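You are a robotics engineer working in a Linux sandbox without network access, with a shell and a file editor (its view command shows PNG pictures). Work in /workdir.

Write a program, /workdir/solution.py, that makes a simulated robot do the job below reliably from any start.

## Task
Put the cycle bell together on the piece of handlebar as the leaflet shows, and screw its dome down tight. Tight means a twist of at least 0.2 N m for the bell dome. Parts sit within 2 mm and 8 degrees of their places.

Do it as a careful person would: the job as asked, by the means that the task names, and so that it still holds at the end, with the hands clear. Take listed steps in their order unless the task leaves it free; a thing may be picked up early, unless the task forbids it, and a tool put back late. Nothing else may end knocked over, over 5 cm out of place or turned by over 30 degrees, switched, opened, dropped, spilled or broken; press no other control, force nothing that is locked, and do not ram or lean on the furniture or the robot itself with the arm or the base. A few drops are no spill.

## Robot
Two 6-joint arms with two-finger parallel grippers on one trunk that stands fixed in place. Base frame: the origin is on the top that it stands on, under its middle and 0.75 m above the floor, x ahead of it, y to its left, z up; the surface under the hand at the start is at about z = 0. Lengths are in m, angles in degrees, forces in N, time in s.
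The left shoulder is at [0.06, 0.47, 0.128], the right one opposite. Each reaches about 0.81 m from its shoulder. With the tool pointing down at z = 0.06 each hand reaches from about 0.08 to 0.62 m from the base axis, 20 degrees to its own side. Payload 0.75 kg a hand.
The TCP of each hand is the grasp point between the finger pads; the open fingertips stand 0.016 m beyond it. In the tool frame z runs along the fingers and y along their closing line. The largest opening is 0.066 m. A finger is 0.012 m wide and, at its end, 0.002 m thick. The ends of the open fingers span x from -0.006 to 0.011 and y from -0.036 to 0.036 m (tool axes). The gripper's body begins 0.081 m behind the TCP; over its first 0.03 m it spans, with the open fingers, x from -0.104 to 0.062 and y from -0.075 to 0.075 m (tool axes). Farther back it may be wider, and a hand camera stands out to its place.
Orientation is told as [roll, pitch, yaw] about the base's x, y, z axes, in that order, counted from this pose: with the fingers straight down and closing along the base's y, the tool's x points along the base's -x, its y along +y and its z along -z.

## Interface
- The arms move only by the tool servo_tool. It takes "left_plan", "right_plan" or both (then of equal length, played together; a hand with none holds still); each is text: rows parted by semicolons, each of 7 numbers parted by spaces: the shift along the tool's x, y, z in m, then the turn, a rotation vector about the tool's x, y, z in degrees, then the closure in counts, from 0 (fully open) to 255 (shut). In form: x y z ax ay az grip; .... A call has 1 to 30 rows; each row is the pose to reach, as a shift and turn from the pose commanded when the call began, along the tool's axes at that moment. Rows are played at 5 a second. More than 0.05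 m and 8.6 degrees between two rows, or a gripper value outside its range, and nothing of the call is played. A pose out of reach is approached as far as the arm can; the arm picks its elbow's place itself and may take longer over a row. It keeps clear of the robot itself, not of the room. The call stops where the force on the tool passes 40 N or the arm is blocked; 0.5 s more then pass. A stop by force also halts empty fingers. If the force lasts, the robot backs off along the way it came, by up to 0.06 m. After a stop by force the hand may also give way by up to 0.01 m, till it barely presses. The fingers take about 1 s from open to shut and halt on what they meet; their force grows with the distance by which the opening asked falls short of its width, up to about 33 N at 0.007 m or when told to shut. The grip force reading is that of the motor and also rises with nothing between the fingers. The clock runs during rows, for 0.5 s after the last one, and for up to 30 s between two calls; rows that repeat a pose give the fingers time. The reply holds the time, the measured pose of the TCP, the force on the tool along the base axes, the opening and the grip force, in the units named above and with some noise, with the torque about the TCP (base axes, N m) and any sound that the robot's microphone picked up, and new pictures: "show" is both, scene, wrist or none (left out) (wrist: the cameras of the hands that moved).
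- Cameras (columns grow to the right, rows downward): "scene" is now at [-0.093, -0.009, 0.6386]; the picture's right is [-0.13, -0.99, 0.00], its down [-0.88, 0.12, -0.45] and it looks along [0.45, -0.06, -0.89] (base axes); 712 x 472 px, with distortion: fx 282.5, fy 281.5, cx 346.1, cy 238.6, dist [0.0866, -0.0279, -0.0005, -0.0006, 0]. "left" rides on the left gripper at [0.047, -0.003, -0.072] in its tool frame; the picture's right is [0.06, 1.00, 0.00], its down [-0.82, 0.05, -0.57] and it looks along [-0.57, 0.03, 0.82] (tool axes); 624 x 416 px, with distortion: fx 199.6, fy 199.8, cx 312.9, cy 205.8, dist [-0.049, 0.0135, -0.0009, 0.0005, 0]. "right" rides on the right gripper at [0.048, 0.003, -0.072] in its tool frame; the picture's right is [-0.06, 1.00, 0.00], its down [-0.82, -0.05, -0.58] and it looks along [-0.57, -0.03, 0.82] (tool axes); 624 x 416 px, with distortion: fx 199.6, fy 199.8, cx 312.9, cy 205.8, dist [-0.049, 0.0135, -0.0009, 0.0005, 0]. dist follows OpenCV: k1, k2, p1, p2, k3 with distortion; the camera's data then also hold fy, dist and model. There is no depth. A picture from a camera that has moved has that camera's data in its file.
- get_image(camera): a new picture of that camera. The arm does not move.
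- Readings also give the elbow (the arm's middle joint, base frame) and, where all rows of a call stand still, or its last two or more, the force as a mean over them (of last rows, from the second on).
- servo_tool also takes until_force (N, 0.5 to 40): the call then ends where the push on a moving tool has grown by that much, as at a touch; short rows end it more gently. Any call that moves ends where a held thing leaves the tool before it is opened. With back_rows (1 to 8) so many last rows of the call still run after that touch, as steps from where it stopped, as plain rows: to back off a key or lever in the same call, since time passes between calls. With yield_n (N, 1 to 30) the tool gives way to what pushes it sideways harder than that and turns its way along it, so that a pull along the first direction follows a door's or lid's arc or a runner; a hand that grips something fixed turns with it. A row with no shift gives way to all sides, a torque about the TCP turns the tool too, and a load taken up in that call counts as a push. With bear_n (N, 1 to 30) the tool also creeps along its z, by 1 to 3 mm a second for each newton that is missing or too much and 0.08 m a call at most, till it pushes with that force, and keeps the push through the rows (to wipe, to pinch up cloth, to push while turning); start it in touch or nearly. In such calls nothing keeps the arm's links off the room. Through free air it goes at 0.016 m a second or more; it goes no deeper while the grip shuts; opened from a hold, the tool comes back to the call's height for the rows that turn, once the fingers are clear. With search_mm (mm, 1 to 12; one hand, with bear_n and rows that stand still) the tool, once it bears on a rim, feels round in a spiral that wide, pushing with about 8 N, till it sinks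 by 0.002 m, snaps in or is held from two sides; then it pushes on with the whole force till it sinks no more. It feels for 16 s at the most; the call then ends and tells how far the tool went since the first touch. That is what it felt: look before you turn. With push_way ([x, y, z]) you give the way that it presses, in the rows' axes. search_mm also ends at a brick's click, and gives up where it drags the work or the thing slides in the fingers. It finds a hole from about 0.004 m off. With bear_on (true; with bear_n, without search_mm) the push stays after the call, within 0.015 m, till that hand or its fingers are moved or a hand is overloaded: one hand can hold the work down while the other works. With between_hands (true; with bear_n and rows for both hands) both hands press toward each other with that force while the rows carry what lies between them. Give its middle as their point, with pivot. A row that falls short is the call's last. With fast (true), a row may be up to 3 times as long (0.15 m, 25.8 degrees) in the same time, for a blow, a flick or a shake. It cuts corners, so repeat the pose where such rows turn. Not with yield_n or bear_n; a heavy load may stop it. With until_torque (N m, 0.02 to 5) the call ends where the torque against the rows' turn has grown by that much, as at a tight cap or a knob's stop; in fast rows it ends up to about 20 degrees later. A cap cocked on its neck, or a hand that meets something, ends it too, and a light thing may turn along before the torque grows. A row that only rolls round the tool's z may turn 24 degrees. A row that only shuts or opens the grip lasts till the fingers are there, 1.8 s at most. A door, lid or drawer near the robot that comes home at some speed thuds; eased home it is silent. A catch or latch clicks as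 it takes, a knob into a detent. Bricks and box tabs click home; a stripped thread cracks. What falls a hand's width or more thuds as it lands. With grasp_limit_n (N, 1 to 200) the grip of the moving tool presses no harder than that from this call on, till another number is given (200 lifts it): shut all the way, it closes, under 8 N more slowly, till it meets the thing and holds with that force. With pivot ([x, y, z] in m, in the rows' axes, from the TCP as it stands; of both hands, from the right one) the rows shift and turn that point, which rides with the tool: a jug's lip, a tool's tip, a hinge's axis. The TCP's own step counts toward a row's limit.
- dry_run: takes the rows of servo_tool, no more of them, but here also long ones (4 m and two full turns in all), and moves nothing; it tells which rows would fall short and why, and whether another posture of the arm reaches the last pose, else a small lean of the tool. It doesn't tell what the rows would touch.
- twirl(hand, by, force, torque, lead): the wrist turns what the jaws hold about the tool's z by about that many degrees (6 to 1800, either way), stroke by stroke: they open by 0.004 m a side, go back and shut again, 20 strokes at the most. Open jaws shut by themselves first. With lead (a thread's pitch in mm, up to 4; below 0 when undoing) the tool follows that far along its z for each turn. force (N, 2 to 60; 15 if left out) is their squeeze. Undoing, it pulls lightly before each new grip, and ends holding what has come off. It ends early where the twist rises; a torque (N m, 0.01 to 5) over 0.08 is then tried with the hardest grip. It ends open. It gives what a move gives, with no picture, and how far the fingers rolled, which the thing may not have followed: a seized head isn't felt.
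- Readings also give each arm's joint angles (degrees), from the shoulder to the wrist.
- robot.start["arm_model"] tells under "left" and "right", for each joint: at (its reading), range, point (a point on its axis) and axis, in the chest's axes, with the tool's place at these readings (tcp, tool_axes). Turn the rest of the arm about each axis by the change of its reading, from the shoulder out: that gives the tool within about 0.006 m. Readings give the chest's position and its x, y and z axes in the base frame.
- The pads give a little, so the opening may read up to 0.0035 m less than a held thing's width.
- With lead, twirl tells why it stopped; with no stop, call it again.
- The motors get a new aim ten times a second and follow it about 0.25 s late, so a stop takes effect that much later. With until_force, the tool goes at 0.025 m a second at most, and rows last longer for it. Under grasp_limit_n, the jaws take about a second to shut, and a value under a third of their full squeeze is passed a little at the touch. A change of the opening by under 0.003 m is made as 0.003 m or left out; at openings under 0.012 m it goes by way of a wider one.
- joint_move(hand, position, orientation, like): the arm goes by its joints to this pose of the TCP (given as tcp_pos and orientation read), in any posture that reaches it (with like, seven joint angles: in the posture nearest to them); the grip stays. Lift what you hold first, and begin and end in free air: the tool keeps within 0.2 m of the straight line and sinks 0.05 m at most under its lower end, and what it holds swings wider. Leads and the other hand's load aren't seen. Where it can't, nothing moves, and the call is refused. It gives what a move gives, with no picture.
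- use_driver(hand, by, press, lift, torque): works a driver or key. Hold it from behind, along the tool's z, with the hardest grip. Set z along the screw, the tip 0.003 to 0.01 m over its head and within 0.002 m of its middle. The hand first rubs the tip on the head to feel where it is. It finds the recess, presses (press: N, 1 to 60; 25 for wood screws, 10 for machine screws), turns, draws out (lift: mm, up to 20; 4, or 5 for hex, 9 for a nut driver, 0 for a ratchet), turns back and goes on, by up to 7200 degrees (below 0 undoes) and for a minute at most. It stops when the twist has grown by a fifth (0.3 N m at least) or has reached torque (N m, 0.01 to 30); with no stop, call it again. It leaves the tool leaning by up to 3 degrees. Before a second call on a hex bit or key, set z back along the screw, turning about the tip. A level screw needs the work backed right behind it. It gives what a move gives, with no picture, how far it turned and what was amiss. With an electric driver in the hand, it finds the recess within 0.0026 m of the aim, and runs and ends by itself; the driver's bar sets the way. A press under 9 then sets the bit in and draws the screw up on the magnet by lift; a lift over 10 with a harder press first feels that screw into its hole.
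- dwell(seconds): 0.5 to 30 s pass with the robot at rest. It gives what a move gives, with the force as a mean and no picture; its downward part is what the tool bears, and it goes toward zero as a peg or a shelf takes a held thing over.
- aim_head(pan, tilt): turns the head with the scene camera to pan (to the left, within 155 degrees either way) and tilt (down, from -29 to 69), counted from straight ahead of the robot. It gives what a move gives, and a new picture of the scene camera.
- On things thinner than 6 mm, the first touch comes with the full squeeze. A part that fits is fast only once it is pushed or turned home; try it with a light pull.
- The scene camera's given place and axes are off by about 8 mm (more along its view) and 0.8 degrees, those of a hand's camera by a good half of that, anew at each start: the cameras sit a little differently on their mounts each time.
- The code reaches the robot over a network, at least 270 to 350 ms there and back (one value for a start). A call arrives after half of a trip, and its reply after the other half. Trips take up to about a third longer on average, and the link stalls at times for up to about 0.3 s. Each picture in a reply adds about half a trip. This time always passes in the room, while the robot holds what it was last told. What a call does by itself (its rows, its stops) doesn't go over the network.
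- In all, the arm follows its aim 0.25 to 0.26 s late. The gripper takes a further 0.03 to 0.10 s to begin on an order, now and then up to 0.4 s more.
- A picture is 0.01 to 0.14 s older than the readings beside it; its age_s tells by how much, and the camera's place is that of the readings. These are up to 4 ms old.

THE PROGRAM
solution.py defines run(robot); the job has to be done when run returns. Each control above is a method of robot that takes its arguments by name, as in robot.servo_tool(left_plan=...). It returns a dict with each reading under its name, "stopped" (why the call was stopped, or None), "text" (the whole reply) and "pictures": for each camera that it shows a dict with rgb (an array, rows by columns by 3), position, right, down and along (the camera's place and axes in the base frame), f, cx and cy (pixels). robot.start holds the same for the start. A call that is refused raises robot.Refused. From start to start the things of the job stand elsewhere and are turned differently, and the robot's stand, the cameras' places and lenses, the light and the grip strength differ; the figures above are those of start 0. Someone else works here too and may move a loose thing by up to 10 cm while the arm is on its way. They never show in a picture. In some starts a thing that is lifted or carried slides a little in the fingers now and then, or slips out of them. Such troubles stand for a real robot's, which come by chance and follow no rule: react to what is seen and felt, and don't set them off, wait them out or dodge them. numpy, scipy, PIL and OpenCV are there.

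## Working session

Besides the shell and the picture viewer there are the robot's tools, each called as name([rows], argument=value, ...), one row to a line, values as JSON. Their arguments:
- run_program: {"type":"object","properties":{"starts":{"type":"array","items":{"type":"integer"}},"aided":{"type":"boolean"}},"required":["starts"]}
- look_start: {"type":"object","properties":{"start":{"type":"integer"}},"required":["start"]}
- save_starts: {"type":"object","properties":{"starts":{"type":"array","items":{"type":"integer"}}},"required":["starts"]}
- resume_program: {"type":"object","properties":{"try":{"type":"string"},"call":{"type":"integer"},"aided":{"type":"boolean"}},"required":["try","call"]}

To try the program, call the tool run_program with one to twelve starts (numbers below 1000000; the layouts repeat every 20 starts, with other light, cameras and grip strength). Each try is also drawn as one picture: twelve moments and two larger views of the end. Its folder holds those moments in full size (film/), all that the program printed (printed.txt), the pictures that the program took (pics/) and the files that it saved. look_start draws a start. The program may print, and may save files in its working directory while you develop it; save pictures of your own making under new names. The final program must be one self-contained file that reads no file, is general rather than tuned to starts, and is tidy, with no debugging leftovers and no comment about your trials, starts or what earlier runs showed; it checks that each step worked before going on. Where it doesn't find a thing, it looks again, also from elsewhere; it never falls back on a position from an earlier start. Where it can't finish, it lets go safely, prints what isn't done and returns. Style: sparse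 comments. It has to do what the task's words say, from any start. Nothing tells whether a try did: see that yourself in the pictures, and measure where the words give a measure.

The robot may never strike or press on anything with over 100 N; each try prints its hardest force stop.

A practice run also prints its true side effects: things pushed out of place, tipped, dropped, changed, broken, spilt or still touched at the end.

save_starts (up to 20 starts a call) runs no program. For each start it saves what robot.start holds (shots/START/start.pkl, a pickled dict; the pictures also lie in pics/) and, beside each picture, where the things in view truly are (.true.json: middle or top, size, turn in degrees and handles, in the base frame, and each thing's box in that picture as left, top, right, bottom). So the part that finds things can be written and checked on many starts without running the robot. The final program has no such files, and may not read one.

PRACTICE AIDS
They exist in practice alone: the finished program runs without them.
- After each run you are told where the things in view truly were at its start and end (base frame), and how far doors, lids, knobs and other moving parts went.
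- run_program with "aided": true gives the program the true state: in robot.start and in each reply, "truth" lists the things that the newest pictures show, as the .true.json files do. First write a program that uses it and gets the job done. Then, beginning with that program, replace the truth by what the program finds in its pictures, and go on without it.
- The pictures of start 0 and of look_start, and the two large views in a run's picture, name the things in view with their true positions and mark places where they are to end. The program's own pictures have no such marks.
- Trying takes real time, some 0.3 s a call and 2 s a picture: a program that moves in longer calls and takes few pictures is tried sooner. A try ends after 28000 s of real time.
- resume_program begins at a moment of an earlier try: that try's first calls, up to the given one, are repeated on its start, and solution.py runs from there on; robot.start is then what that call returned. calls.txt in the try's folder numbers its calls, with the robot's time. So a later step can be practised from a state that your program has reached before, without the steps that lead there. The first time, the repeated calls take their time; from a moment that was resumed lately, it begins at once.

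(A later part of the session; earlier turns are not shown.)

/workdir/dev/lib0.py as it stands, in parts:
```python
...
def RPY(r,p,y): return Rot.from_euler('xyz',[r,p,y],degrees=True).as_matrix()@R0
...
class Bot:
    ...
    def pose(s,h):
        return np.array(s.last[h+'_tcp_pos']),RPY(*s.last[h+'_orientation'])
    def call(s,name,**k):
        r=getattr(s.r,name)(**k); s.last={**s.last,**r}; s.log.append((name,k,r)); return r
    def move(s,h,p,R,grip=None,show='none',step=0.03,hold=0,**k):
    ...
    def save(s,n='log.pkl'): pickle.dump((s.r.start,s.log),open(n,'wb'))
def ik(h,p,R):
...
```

View /tmp/m.png

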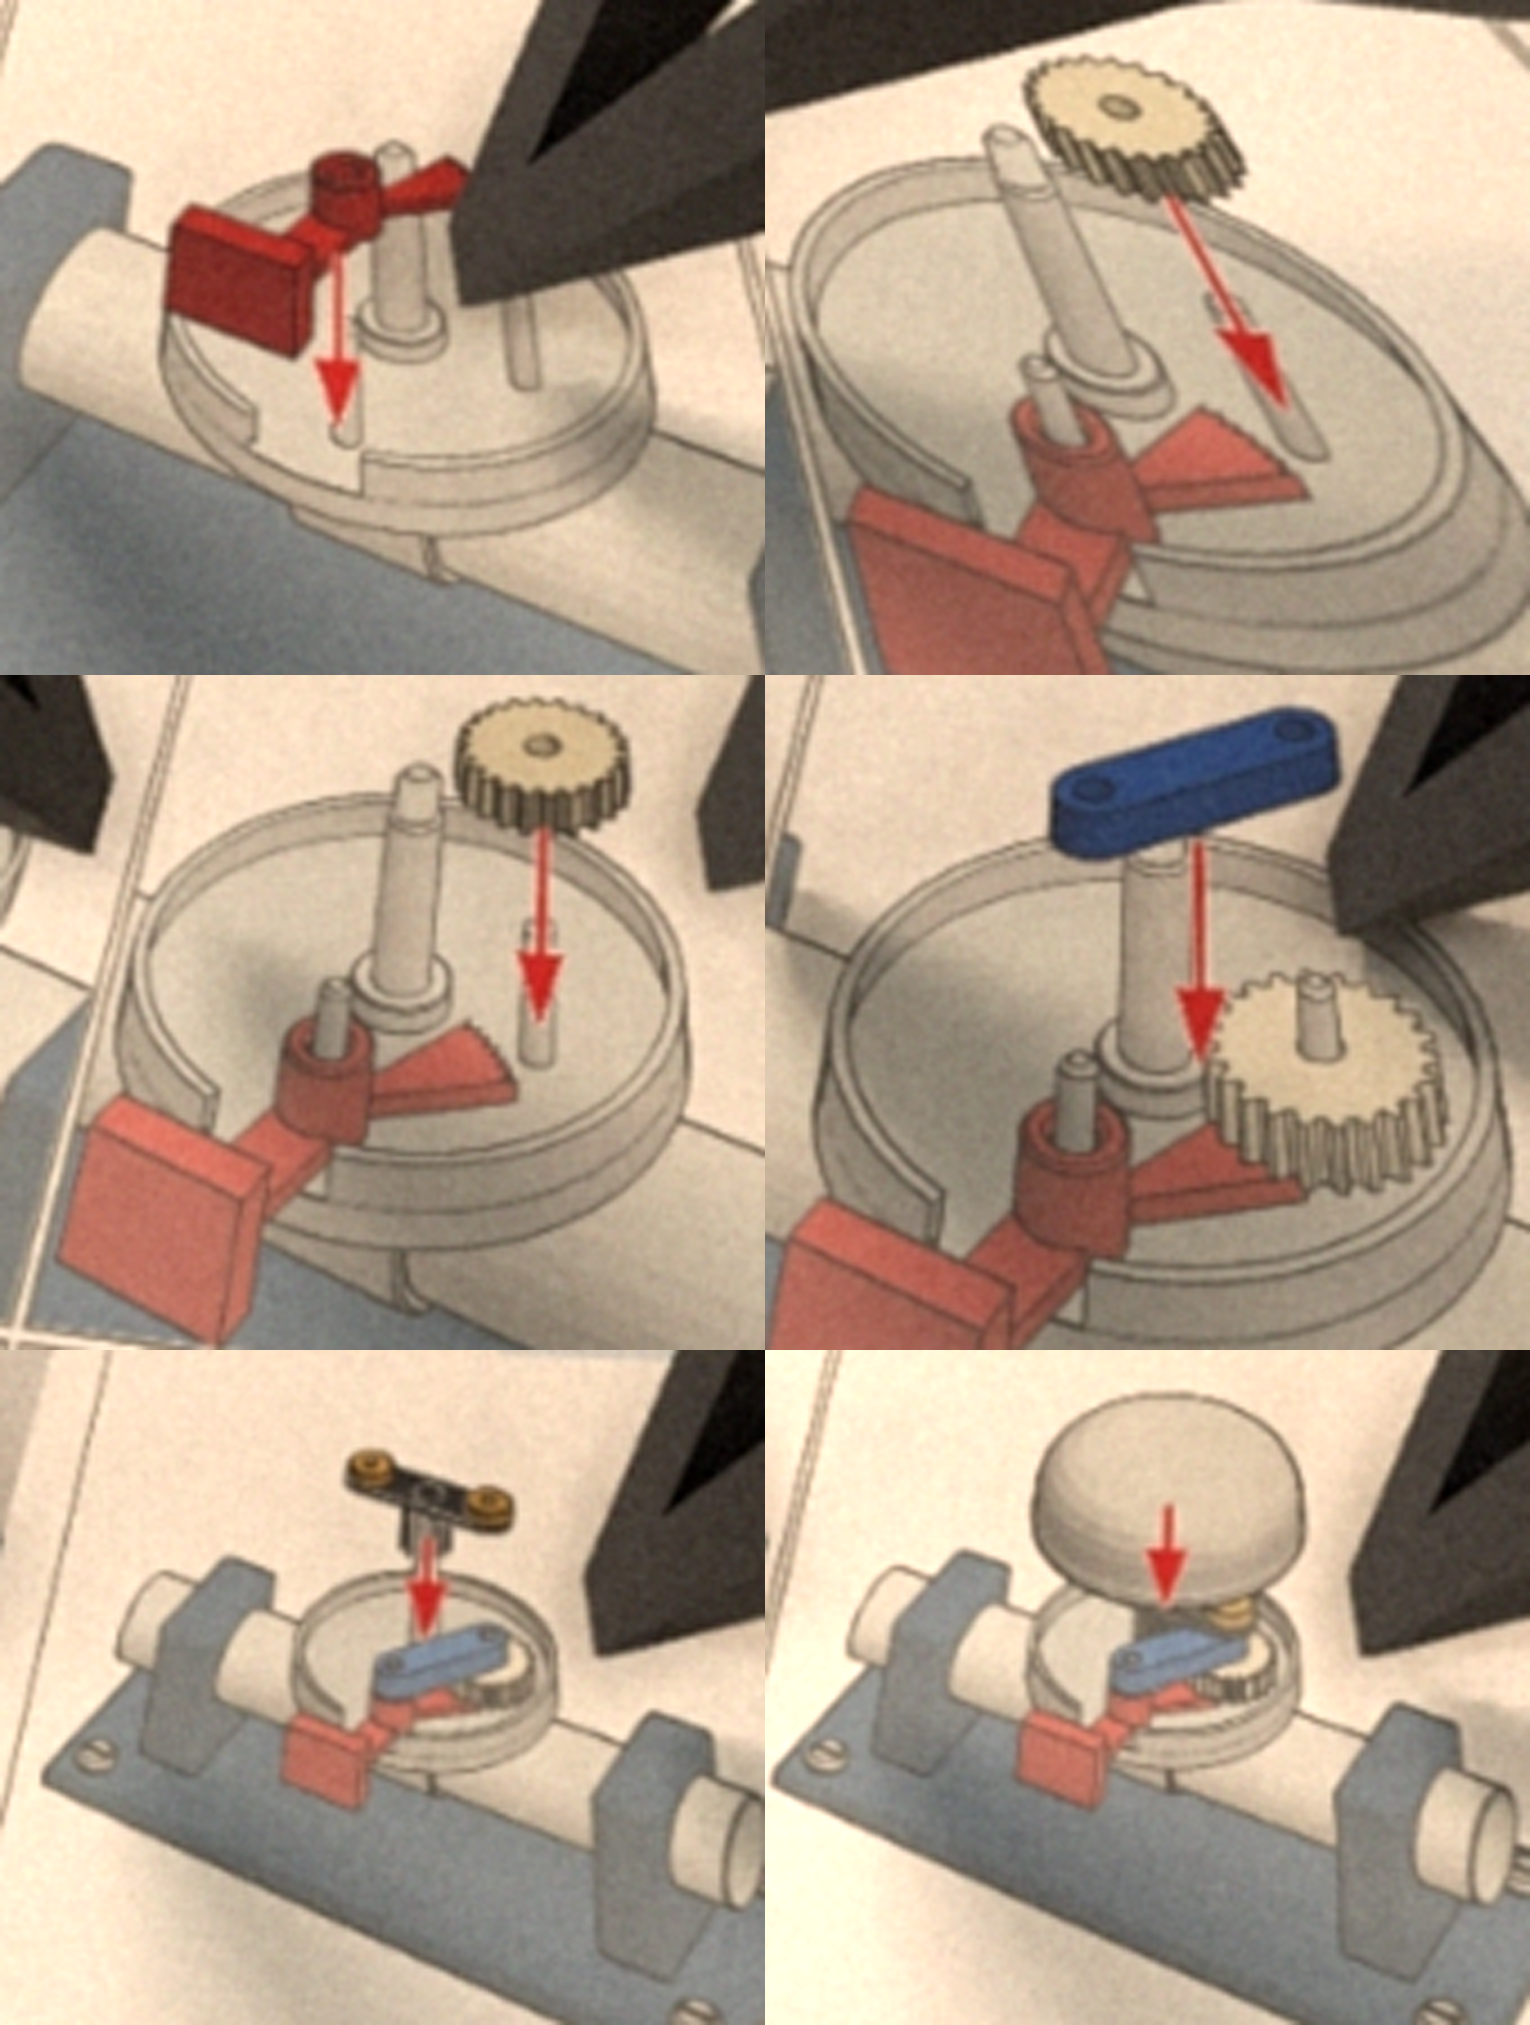

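View /tmp/m2.png

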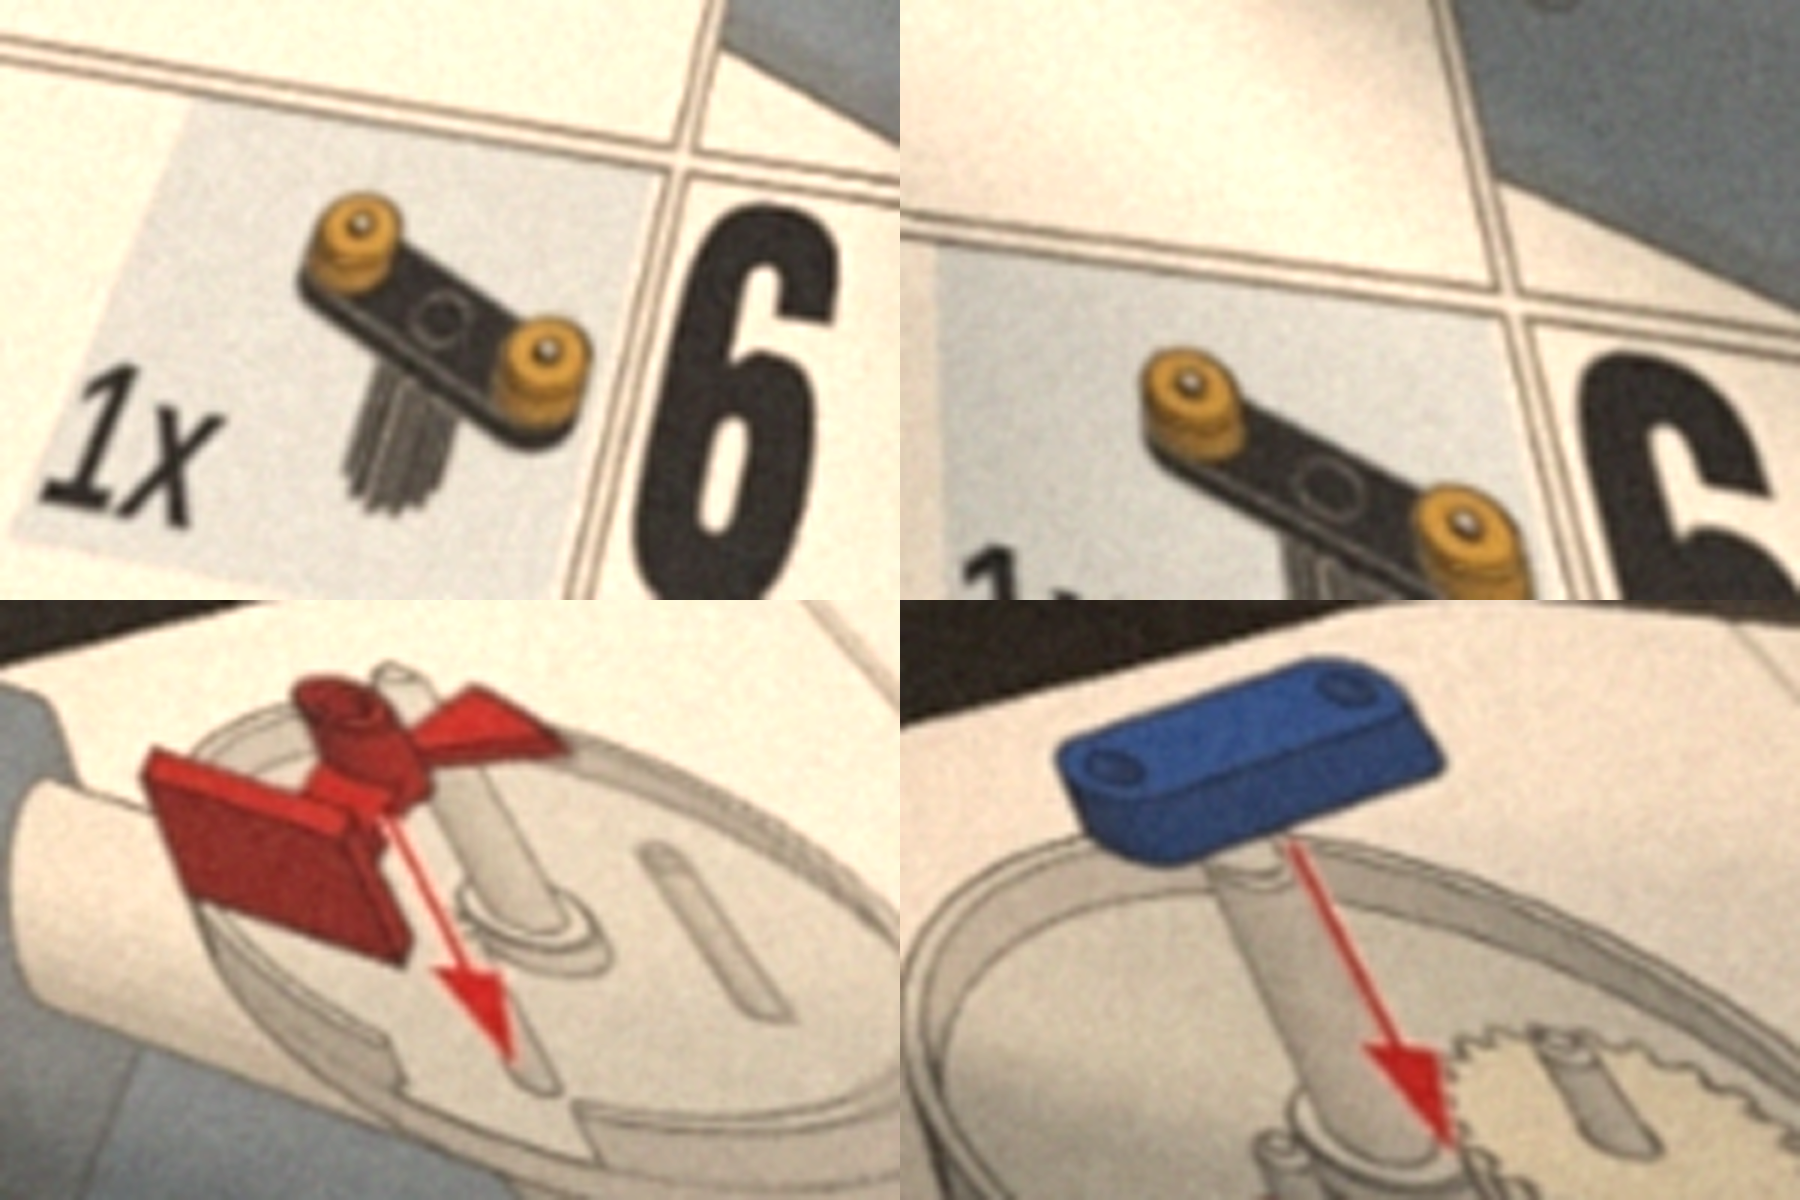

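```bash
cd /workdir; cat > /tmp/t.py <<'EOF'
import sys; sys.path.insert(0,'dev')
from lib0 import *
np.set_printoptions(precision=4,suppress=True,linewidth=200)
T=[]
for s in range(20):
    d=pickle.load(open(f'shots/{s}/start.pkl','rb'))
    for h in('left','right'):
        c=d['pictures'][h];R=RPY(*d[h+'_orientation'])
        print(s,h,R.T@(c['position']-d[h+'_tcp_pos']),R.T@c['right'],R.T@c['along'],c['f'],c['cx'],c['cy'],c['dist'])
        T.append(c['rgb'][140:220,200:430,::-1])
cv2.imwrite('/tmp/m.png',cv2.resize(np.vstack([np.hstack(T[i:i+4]) for i in range(0,40,4)]),None,fx=2,fy=2))
EOF
python3 /tmp/t.py
```

```text
0 left [ 0.0465 -0.0025 -0.0715] [0.0608 0.9981 0.0004] [-0.5736  0.0345  0.8186] 199.6 312.9 205.8 [-0.049   0.0135 -0.0009  0.0005  0.    ]
0 right [ 0.0487  0.0029 -0.0722] [-0.0583  0.9984  0.0003] [-0.5746 -0.0337  0.8178] 199.6 312.9 205.8 [-0.049   0.0135 -0.0009  0.0005  0.    ]
1 left [ 0.048  -0.0037 -0.0718] [0.0604 0.9982 0.0008] [-0.5744  0.0341  0.8179] 199.6 312.9 205.8 [-0.049   0.0135 -0.0009  0.0005  0.    ]
1 right [ 0.0469  0.0033 -0.0723] [-0.0589  0.9982  0.0004] [-0.5746 -0.0343  0.8176] 199.6 312.9 205.8 [-0.049   0.0135 -0.0009  0.0005  0.    ]
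2 left [ 0.0477 -0.0039 -0.0717] [0.0594 0.9982 0.0021] [-0.5741  0.0324  0.8182] 199.6 312.9 205.8 [-0.049   0.0135 -0.0009  0.0005  0.    ]
2 right [ 0.0467  0.0034 -0.0725] [-0.0601  0.9982  0.0007] [-0.574  -0.0351  0.8181] 199.6 312.9 205.8 [-0.049   0.0135 -0.0009  0.0005  0.    ]
3 left [ 0.0484 -0.0032 -0.0714] [ 0.0584  0.9984 -0.0006] [-0.5727  0.034   0.8191] 199.6 312.9 205.8 [-0.049   0.0135 -0.0009  0.0005  0.    ]
3 right [ 0.0464  0.0027 -0.0726] [-0.0621  0.9981 -0.0011] [-0.5729 -0.0347  0.819 ] 199.6 312.9 205.8 [-0.049   0.0135 -0.0009  0.0005  0.    ]
4 left [ 0.0471 -0.0036 -0.0715] [ 0.0601  0.9981 -0.0016] [-0.5735  0.0359  0.8185] 199.6 312.9 205.8 [-0.049   0.0135 -0.0009  0.0005  0.    ]
4 right [ 0.0478  0.0035 -0.072 ] [-0.0605  0.9981 -0.0016] [-0.5733 -0.0335  0.8187] 199.6 312.9 205.8 [-0.049   0.0135 -0.0009  0.0005  0.    ]
5 left [ 0.0477 -0.0023 -0.0715] [ 0.0602  0.9982 -0.0003] [-0.5748  0.0348  0.8176] 199.6 312.9 205.8 [-0.049   0.0135 -0.0009  0.0005  0.    ]
5 right [ 0.0478  0.0022 -0.0723] [-0.0586  0.9983 -0.0002] [-0.5752 -0.0335  0.8173] 199.6 312.9 205.8 [-0.049   0.0135 -0.0009  0.0005  0.    ]
6 left [ 0.0466 -0.0028 -0.0718] [0.0605 0.9982 0.0006] [-0.5727  0.0342  0.8191] 199.6 312.9 205.8 [-0.049   0.0135 -0.0009  0.0005  0.    ]
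6 right [ 0.0485  0.003  -0.0724] [-0.0599  0.9982  0.0001] [-0.5728 -0.0345  0.8189] 199.6 312.9 205.8 [-0.049   0.0135 -0.0009  0.0005  0.    ]
7 left [ 0.0482 -0.0021 -0.0716] [ 0.0609  0.9981 -0.0006] [-0.5739  0.0355  0.8182] 199.6 312.9 205.8 [-0.049   0.0135 -0.0009  0.0005  0.    ]
7 right [ 0.0475  0.0021 -0.0722] [-0.0588  0.9983 -0.0001] [-0.5742 -0.0337  0.8181] 199.6 312.9 205.8 [-0.049   0.0135 -0.0009  0.0005  0.    ]
8 left [ 0.0473 -0.0019 -0.0716] [0.0595 0.9982 0.0013] [-0.5735  0.033   0.8185] 199.6 312.9 205.8 [-0.049   0.0135 -0.0009  0.0005  0.    ]
8 right [ 0.0481  0.002  -0.0725] [-0.0607  0.9982  0.002 ] [-0.5741 -0.0365  0.8181] 199.6 312.9 205.8 [-0.049   0.0135 -0.0009  0.0005  0.    ]
9 left [ 0.0484 -0.0025 -0.0717] [ 0.0608  0.9982 -0.0003] [-0.5732  0.0351  0.8187] 199.6 312.9 205.8 [-0.049   0.0135 -0.0009  0.0005  0.    ]
9 right [ 0.0468  0.0019 -0.0723] [-0.0598  0.9982 -0.0006] [-0.5737 -0.0338  0.8183] 199.6 312.9 205.8 [-0.049   0.0135 -0.0009  0.0005  0.    ]
10 left [ 0.0475 -0.0019 -0.0716] [0.0592 0.9982 0.0007] [-0.5746  0.0334  0.8178] 199.6 312.9 205.8 [-0.049   0.0135 -0.0009  0.0005  0.    ]
10 right [ 0.0475  0.0018 -0.0723] [-0.0607  0.9982  0.0013] [-0.5753 -0.0361  0.8171] 199.6 312.9 205.8 [-0.049   0.0135 -0.0009  0.0005  0.    ]
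11 left [ 0.0482 -0.0032 -0.0716] [ 0.059   0.9982 -0.0001] [-0.5737  0.0339  0.8182] 199.6 312.9 205.8 [-0.049   0.0135 -0.0009  0.0005  0.    ]
11 right [ 0.0465  0.0029 -0.0726] [-0.0604  0.9982 -0.0001] [-0.5744 -0.0346  0.8178] 199.6 312.9 205.8 [-0.049   0.0135 -0.0009  0.0005  0.    ]
12 left [ 0.0468 -0.0037 -0.0715] [ 0.0586  0.9982 -0.0007] [-0.5742  0.0344  0.818 ] 199.6 312.9 205.8 [-0.049   0.0135 -0.0009  0.0005  0.    ]
12 right [ 0.0476  0.0039 -0.0725] [-0.0606  0.9982 -0.0014] [-0.575  -0.0338  0.8176] 199.6 312.9 205.8 [-0.049   0.0135 -0.0009  0.0005  0.    ]
13 left [ 0.0471 -0.0018 -0.0715] [ 0.0588  0.9983 -0.0019] [-0.5741  0.0354  0.8181] 199.6 312.9 205.8 [-0.049   0.0135 -0.0009  0.0005  0.    ]
13 right [ 0.0483  0.0019 -0.0724] [-0.0601  0.9982 -0.0015] [-0.5733 -0.0333  0.8187] 199.6 312.9 205.8 [-0.049   0.0135 -0.0009  0.0005  0.    ]
14 left [ 0.0479 -0.0022 -0.0714] [ 0.0606  0.9982 -0.0006] [-0.573   0.0353  0.8188] 199.6 312.9 205.8 [-0.049   0.0135 -0.0009  0.0005  0.    ]
14 right [ 0.0475  0.0022 -0.0721] [-0.0597  0.9982 -0.0012] [-0.5733 -0.0333  0.8187] 199.6 312.9 205.8 [-0.049   0.0135 -0.0009  0.0005  0.    ]
15 left [ 0.0476 -0.0018 -0.0715] [0.0585 0.9982 0.0004] [-0.5748  0.0333  0.8177] 199.6 312.9 205.8 [-0.049   0.0135 -0.0009  0.0005  0.    ]
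15 right [ 0.048   0.0021 -0.0722] [-0.062   0.9981  0.0002] [-0.5749 -0.0359  0.8174] 199.6 312.9 205.8 [-0.049   0.0135 -0.0009  0.0005  0.    ]
16 left [ 0.048  -0.002  -0.0716] [ 0.0599  0.9982 -0.0004] [-0.5739  0.0348  0.8181] 199.6 312.9 205.8 [-0.049   0.0135 -0.0009  0.0005  0.    ]
16 right [ 0.0475  0.0016 -0.0723] [-0.0609  0.9982 -0.0002] [-0.574  -0.0348  0.8181] 199.6 312.9 205.8 [-0.049   0.0135 -0.0009  0.0005  0.    ]
17 left [ 0.0477 -0.0036 -0.0714] [0.0596 0.9982 0.0016] [-0.5762  0.0331  0.8166] 199.6 312.9 205.8 [-0.049   0.0135 -0.0009  0.0005  0.    ]
17 right [ 0.0469  0.0036 -0.0724] [-0.0612  0.9981  0.0012] [-0.5753 -0.0362  0.8171] 199.6 312.9 205.8 [-0.049   0.0135 -0.0009  0.0005  0.    ]
18 left [ 0.0485 -0.0028 -0.0714] [ 0.0605  0.9982 -0.001 ] [-0.5736  0.0355  0.8184] 199.6 312.9 205.8 [-0.049   0.0135 -0.0009  0.0005  0.    ]
18 right [ 0.0471  0.002  -0.0726] [-0.0593  0.9983  0.0005] [-0.5741 -0.0344  0.818 ] 199.6 312.9 205.8 [-0.049   0.0135 -0.0009  0.0005  0.    ]
19 left [ 0.0482 -0.0025 -0.0716] [ 0.0613  0.9981 -0.0002] [-0.5733  0.0355  0.8185] 199.6 312.9 205.8 [-0.049   0.0135 -0.0009  0.0005  0.    ]
19 right [ 0.0471  0.0021 -0.0721] [-0.0579  0.9984  0.0007] [-0.5741 -0.0339  0.8181] 199.6 312.9 205.8 [-0.049   0.0135 -0.0009  0.0005  0.    ]
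```

View /tmp/m.png

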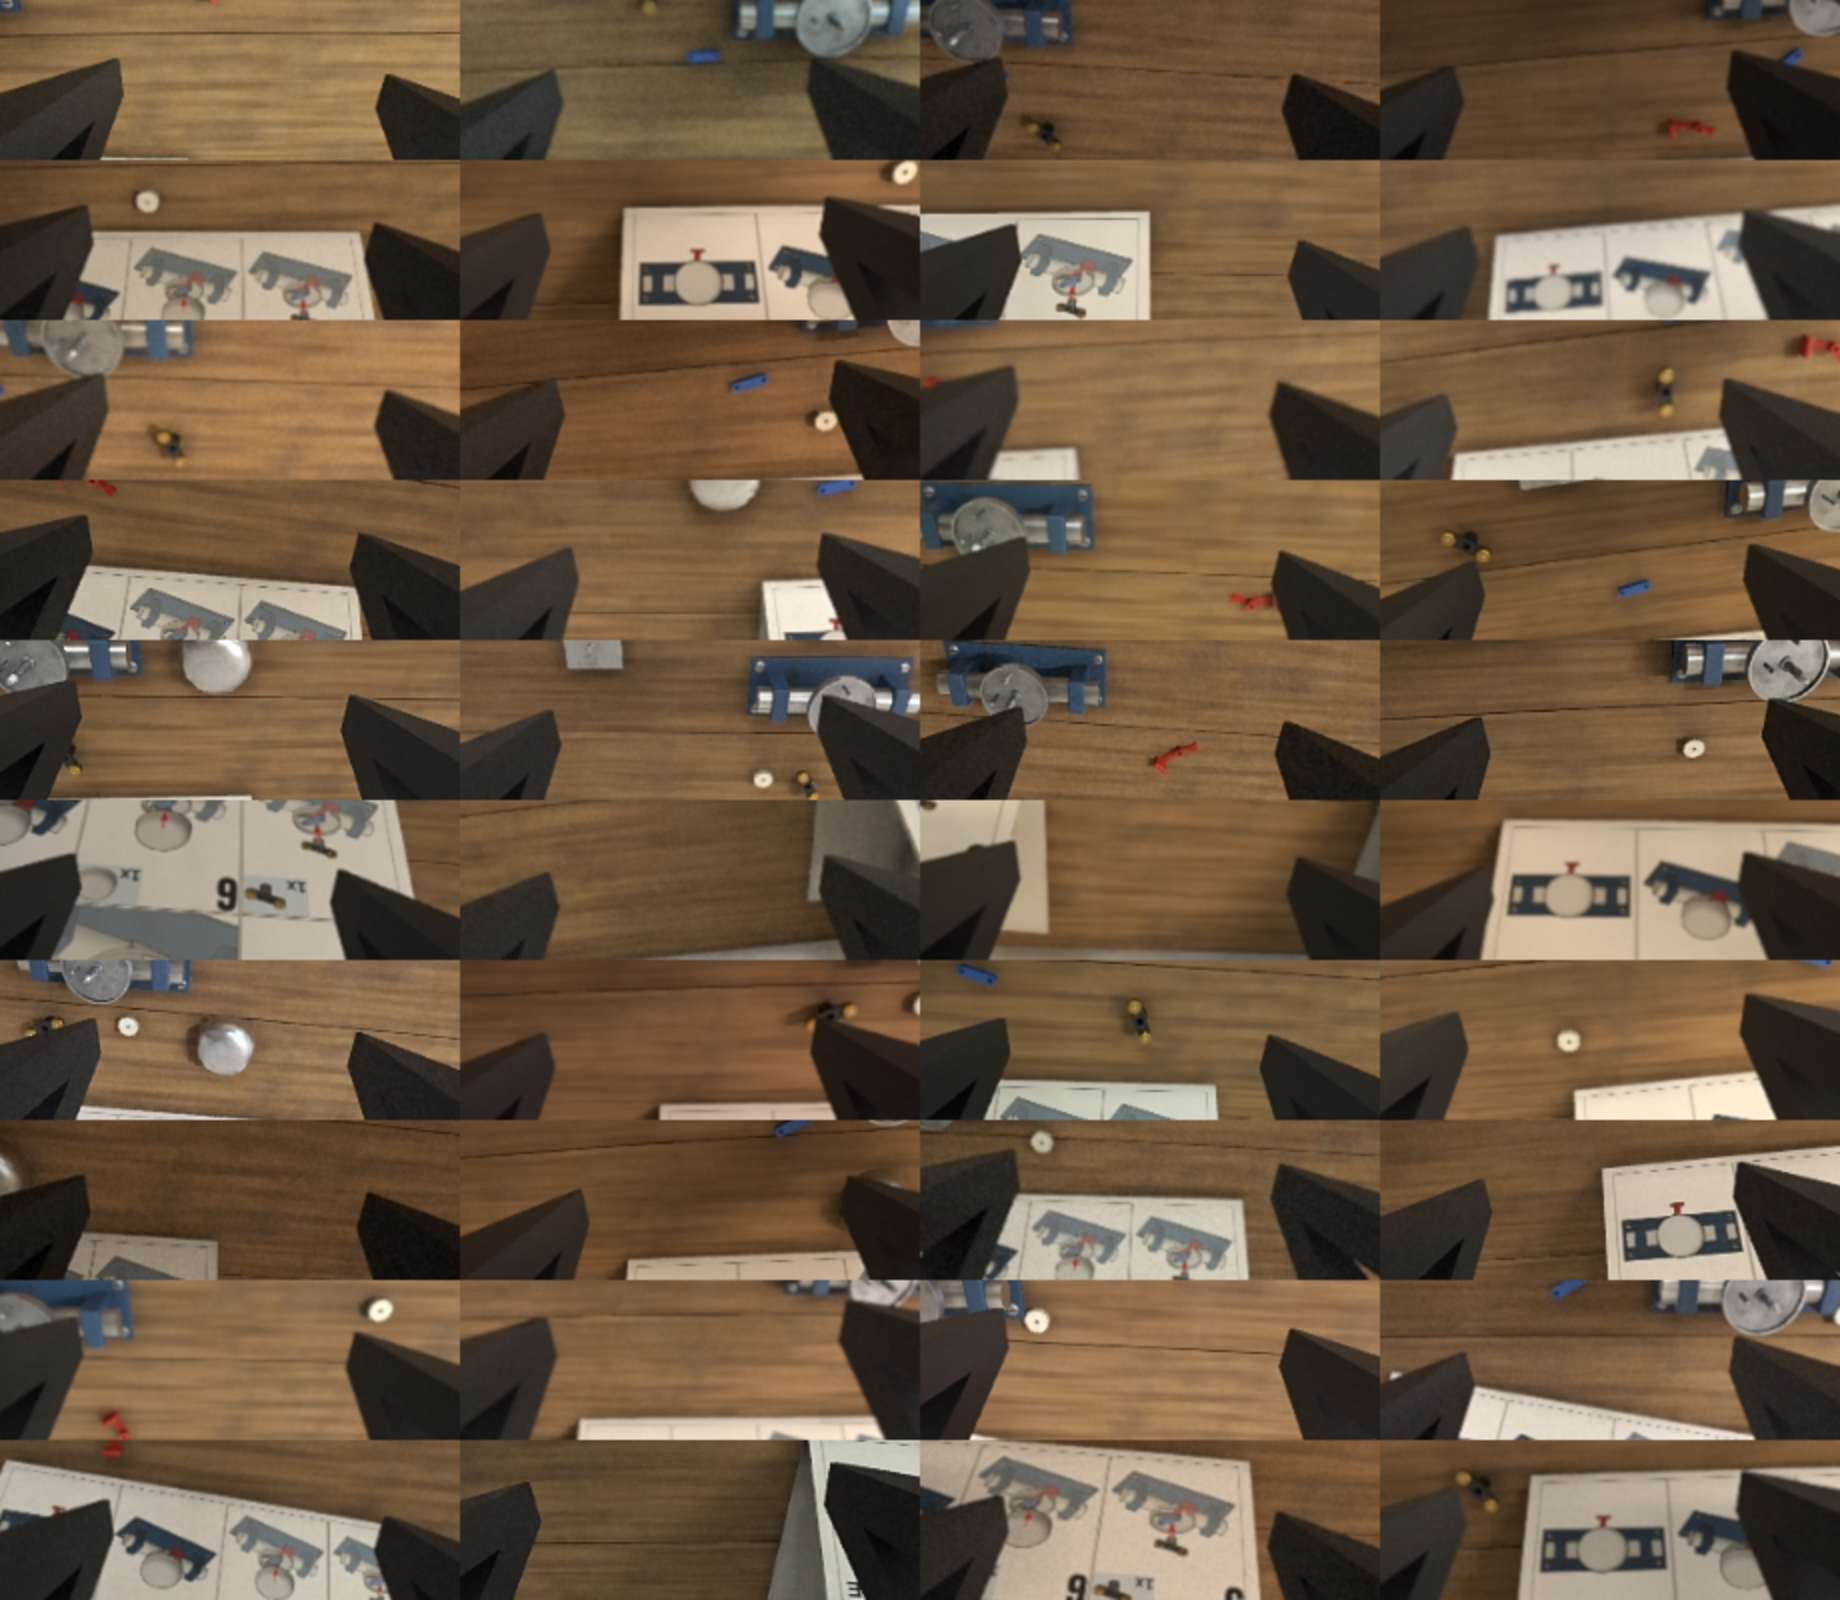

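```bash
cd /workdir; cat dev/lib0.py > solution.py; cat >> solution.py <<'EOF'
def fk(h,q):
    sg=1 if h=='right' else -1
    q=np.array(q)*[sg,1,1,sg,1,sg]
    A=Rot.from_euler('ZY',q[:2],degrees=True); B=A*Rot.from_euler('Y',q[2],degrees=True)
    R=(B*Rot.from_euler('ZYZ',q[3:],degrees=True)).as_matrix()
    return np.array([0.06,-0.47*sg,0.128])+A.apply([.0595,0,.3])+B.apply([0,0,.3])+0.2*R[:,2],R
def run(robot):
    b=Bot(robot)
    np.set_printoptions(precision=2,suppress=True,linewidth=200)
    b.move('left',[0.3,0.33,0.25],RPY(0,0,0))
    h='right'
    b.move(h,[0.33,-0.08,0.13],RPY(0,0,0))
    q0=ik(h,*b.cmd[h])
    def step(dq,**k):
        b.move(h,*fk(h,q0+dq),**k)
        print('   dq cmd',dq,'got',ik(h,*b.pose(h))-q0,'read',np.delete(b.last[h+'_joint angles'],2)-q0)
    for v in [0.2,0.4,0.6,0.8,1,1.2,1.3,1.4,1.45,1.5,1.5,1.5,1.3,1.1,.9,.7,.5,.3,.1,0,-.1,-.2,-.3,-.4,-.5,-.6,-.6]:
        step(np.ones(6)*v)
    r=b.call('dwell',seconds=5); print(ik(h,*b.pose(h))-q0)
    for v in [2,0,-2,0,1,0,-1,0,4,0,-4,0]:
        step(np.ones(6)*v)
    b.save()
EOF
```

```text
(no output)
```

run_program(starts=[0])

```text
start 0: the program ran to its end; ended at 52 s after 42 calls; force stops 0; side effects: none; picture: runs/005_start0/film.png
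truly, at the start (base frame, m): red thumb lever middle [0.385, 0.186, 0.008], turned -175.0 degrees; cream gear wheel middle [0.201, 0.15, 0.005], turned 69.0 degrees; blue gear bridge middle [0.416, -0.118, 0.003], turned -88.0 degrees; bell striker middle [0.354, -0.156, 0.011], turned -21.0 degrees; bell dome middle [0.306, 0.148, 0.015], turned -46.0 degrees; striker rest middle [0.335, -0.23, 0.01], turned -90.0 degrees; bell leaflet middle [0.644, -0.034, 0.133], turned -92.0 degrees; scrap tray middle [0.37, 0.52, 0.013], turned -90.0 degrees
truly, at the end (base frame, m): red thumb lever middle [0.385, 0.186, 0.008], turned -175.0 degrees; cream gear wheel middle [0.201, 0.15, 0.005], turned 69.0 degrees; blue gear bridge middle [0.416, -0.118, 0.003], turned -88.0 degrees; bell striker middle [0.354, -0.156, 0.011], turned -21.0 degrees; bell dome middle [0.306, 0.148, 0.015], turned -46.0 degrees; striker rest middle [0.335, -0.23, 0.01], turned -90.0 degrees; bell leaflet middle [0.644, -0.034, 0.133], turned -92.0 degrees; scrap tray middle [0.37, 0.52, 0.013], turned -90.0 degrees; new seal middle [0.28, 0.6, 0.007], turned -90.0 degrees; cracked seal middle [0.465, 0.59, 0.007], turned -90.0 degrees
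 0.22  0.05  0.51 -0.05] read [ 0.2   1.13  0.32  0.1   0.46 -0.1 ]
right cmd [ 0.36 -0.08  0.16] [ 3.6 -5.2  0.1] err mm [ -2.9  -0.4 -16.5] deg [-2.   1.6  0. ] F [-0.1, 0.5, -2.6] w 0.0659 None t 41.2
   dq cmd [-2. -2. -2. -2. -2. -2.] got [-1.77 -0.2  -1.83 -1.96 -1.41 -1.83] read [-1.8  -0.27 -1.68 -1.9  -1.44 -1.8 ]
right cmd [ 0.33 -0.08  0.13] [-0.  0.  0.] err mm [3.4 1.3 4.5] deg [ 0.6 -0.8  0.2] F [1.4, 1.5, 1.3] w 0.0659 None t 42.4
   dq cmd [0. 0. 0. 0. 0. 0.] got [-0.12 -0.2  -0.54 -0.31 -0.21 -0.27] read [-0.1  -0.17 -0.48 -0.3  -0.24 -0.3 ]
right cmd [ 0.32 -0.08  0.12] [-2.   2.5 -0.2] err mm [3.7 1.  9.2] deg [ 1.2 -1.2 -0.1] F [0.0, 0.2, 1.5] w 0.0659 None t 43.4
   dq cmd [1. 1. 1. 1. 1. 1.] got [0.81 0.02 0.75 0.7  0.53 0.99] read [0.8  0.03 0.82 0.8  0.56 0.9 ]
right cmd [ 0.33 -0.08  0.13] [-0.  0.  0.] err mm [-4.5 -2.2 -5. ] deg [-1.   0.6  0.2] F [-2.2, -2.7, -2.0] w 0.0659 None t 44.5
   dq cmd [0. 0. 0. 0. 0. 0.] got [ 0.33  0.11  0.8  -0.07  0.25  0.14] read [0.3  0.13 0.92 0.   0.26 0.1 ]
right cmd [ 0.34 -0.08  0.14] [ 1.9 -2.6  0.1] err mm [ -4.   -1.5 -13. ] deg [-1.6  1.3  0.1] F [-1.0, -1.5, -1.6] w 0.0659 None t 45.5
   dq cmd [-1. -1. -1. -1. -1. -1.] got [-0.76  0.09 -0.27 -0.89 -0.82 -0.92] read [-0.7   0.03 -0.08 -0.9  -0.94 -0.9 ]
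right cmd [ 0.33 -0.08  0.13] [-0.  0.  0.] err mm [3.  0.5 0.5] deg [ 0.2 -0.6 -0.2] F [2.2, 3.3, 1.3] w 0.0659 None t 46.5
   dq cmd [0. 0. 0. 0. 0. 0.] got [-0.1   0.06 -0.19 -0.39 -0.38  0.16] read [-0.1   0.03 -0.18 -0.3  -0.44  0.1 ]
right cmd [ 0.27 -0.08  0.08] [-8.4  9.4 -1.5] err mm [3.7 2.5 8.2] deg [ 1.3 -1.   0.2] F [1.2, 0.6, 1.2] w 0.0659 None t 48.0
   dq cmd [4. 4. 4. 4. 4. 4.] got [3.88 3.16 3.55 3.72 3.65 3.77] read [3.9  3.13 3.62 3.8  3.56 3.7 ]
right cmd [ 0.33 -0.08  0.13] [-0.  0.  0.] err mm [ -4.6  -2.1 -15.4] deg [-1.9  1.5  0. ] F [0.0, 0.5, -2.6] w 0.0659 None t 49.4
   dq cmd [0. 0. 0. 0. 0. 0.] got [0.25 1.41 0.75 0.16 0.26 0.19] read [0.2  1.43 0.82 0.2  0.16 0.1 ]
right cmd [ 0.38 -0.09  0.19] [  6.9 -10.6  -0.2] err mm [ -2.9  -1.4 -17. ] deg [-1.8  1.7 -0.3] F [0.5, 0.0, -2.8] w 0.0659 None t 50.9
   dq cmd [-4. -4. -4. -4. -4. -4.] got [-3.9  -2.68 -3.12 -3.84 -3.72 -3.67] read [-3.9  -2.67 -3.08 -3.8  -3.74 -3.8 ]
right cmd [ 0.33 -0.08  0.13] [-0.  0.  0.] err mm [4.1 0.7 9.2] deg [ 1.2 -0.9  0.1] F [-0.2, 2.1, 1.3] w 0.0659 None t 52.3
   dq cmd [0. 0. 0. 0. 0. 0.] got [-0.34 -0.76 -0.55 -0.05 -0.19 -0.44] read [-0.3  -0.77 -0.48 -0.1  -0.24 -0.5 ]
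```

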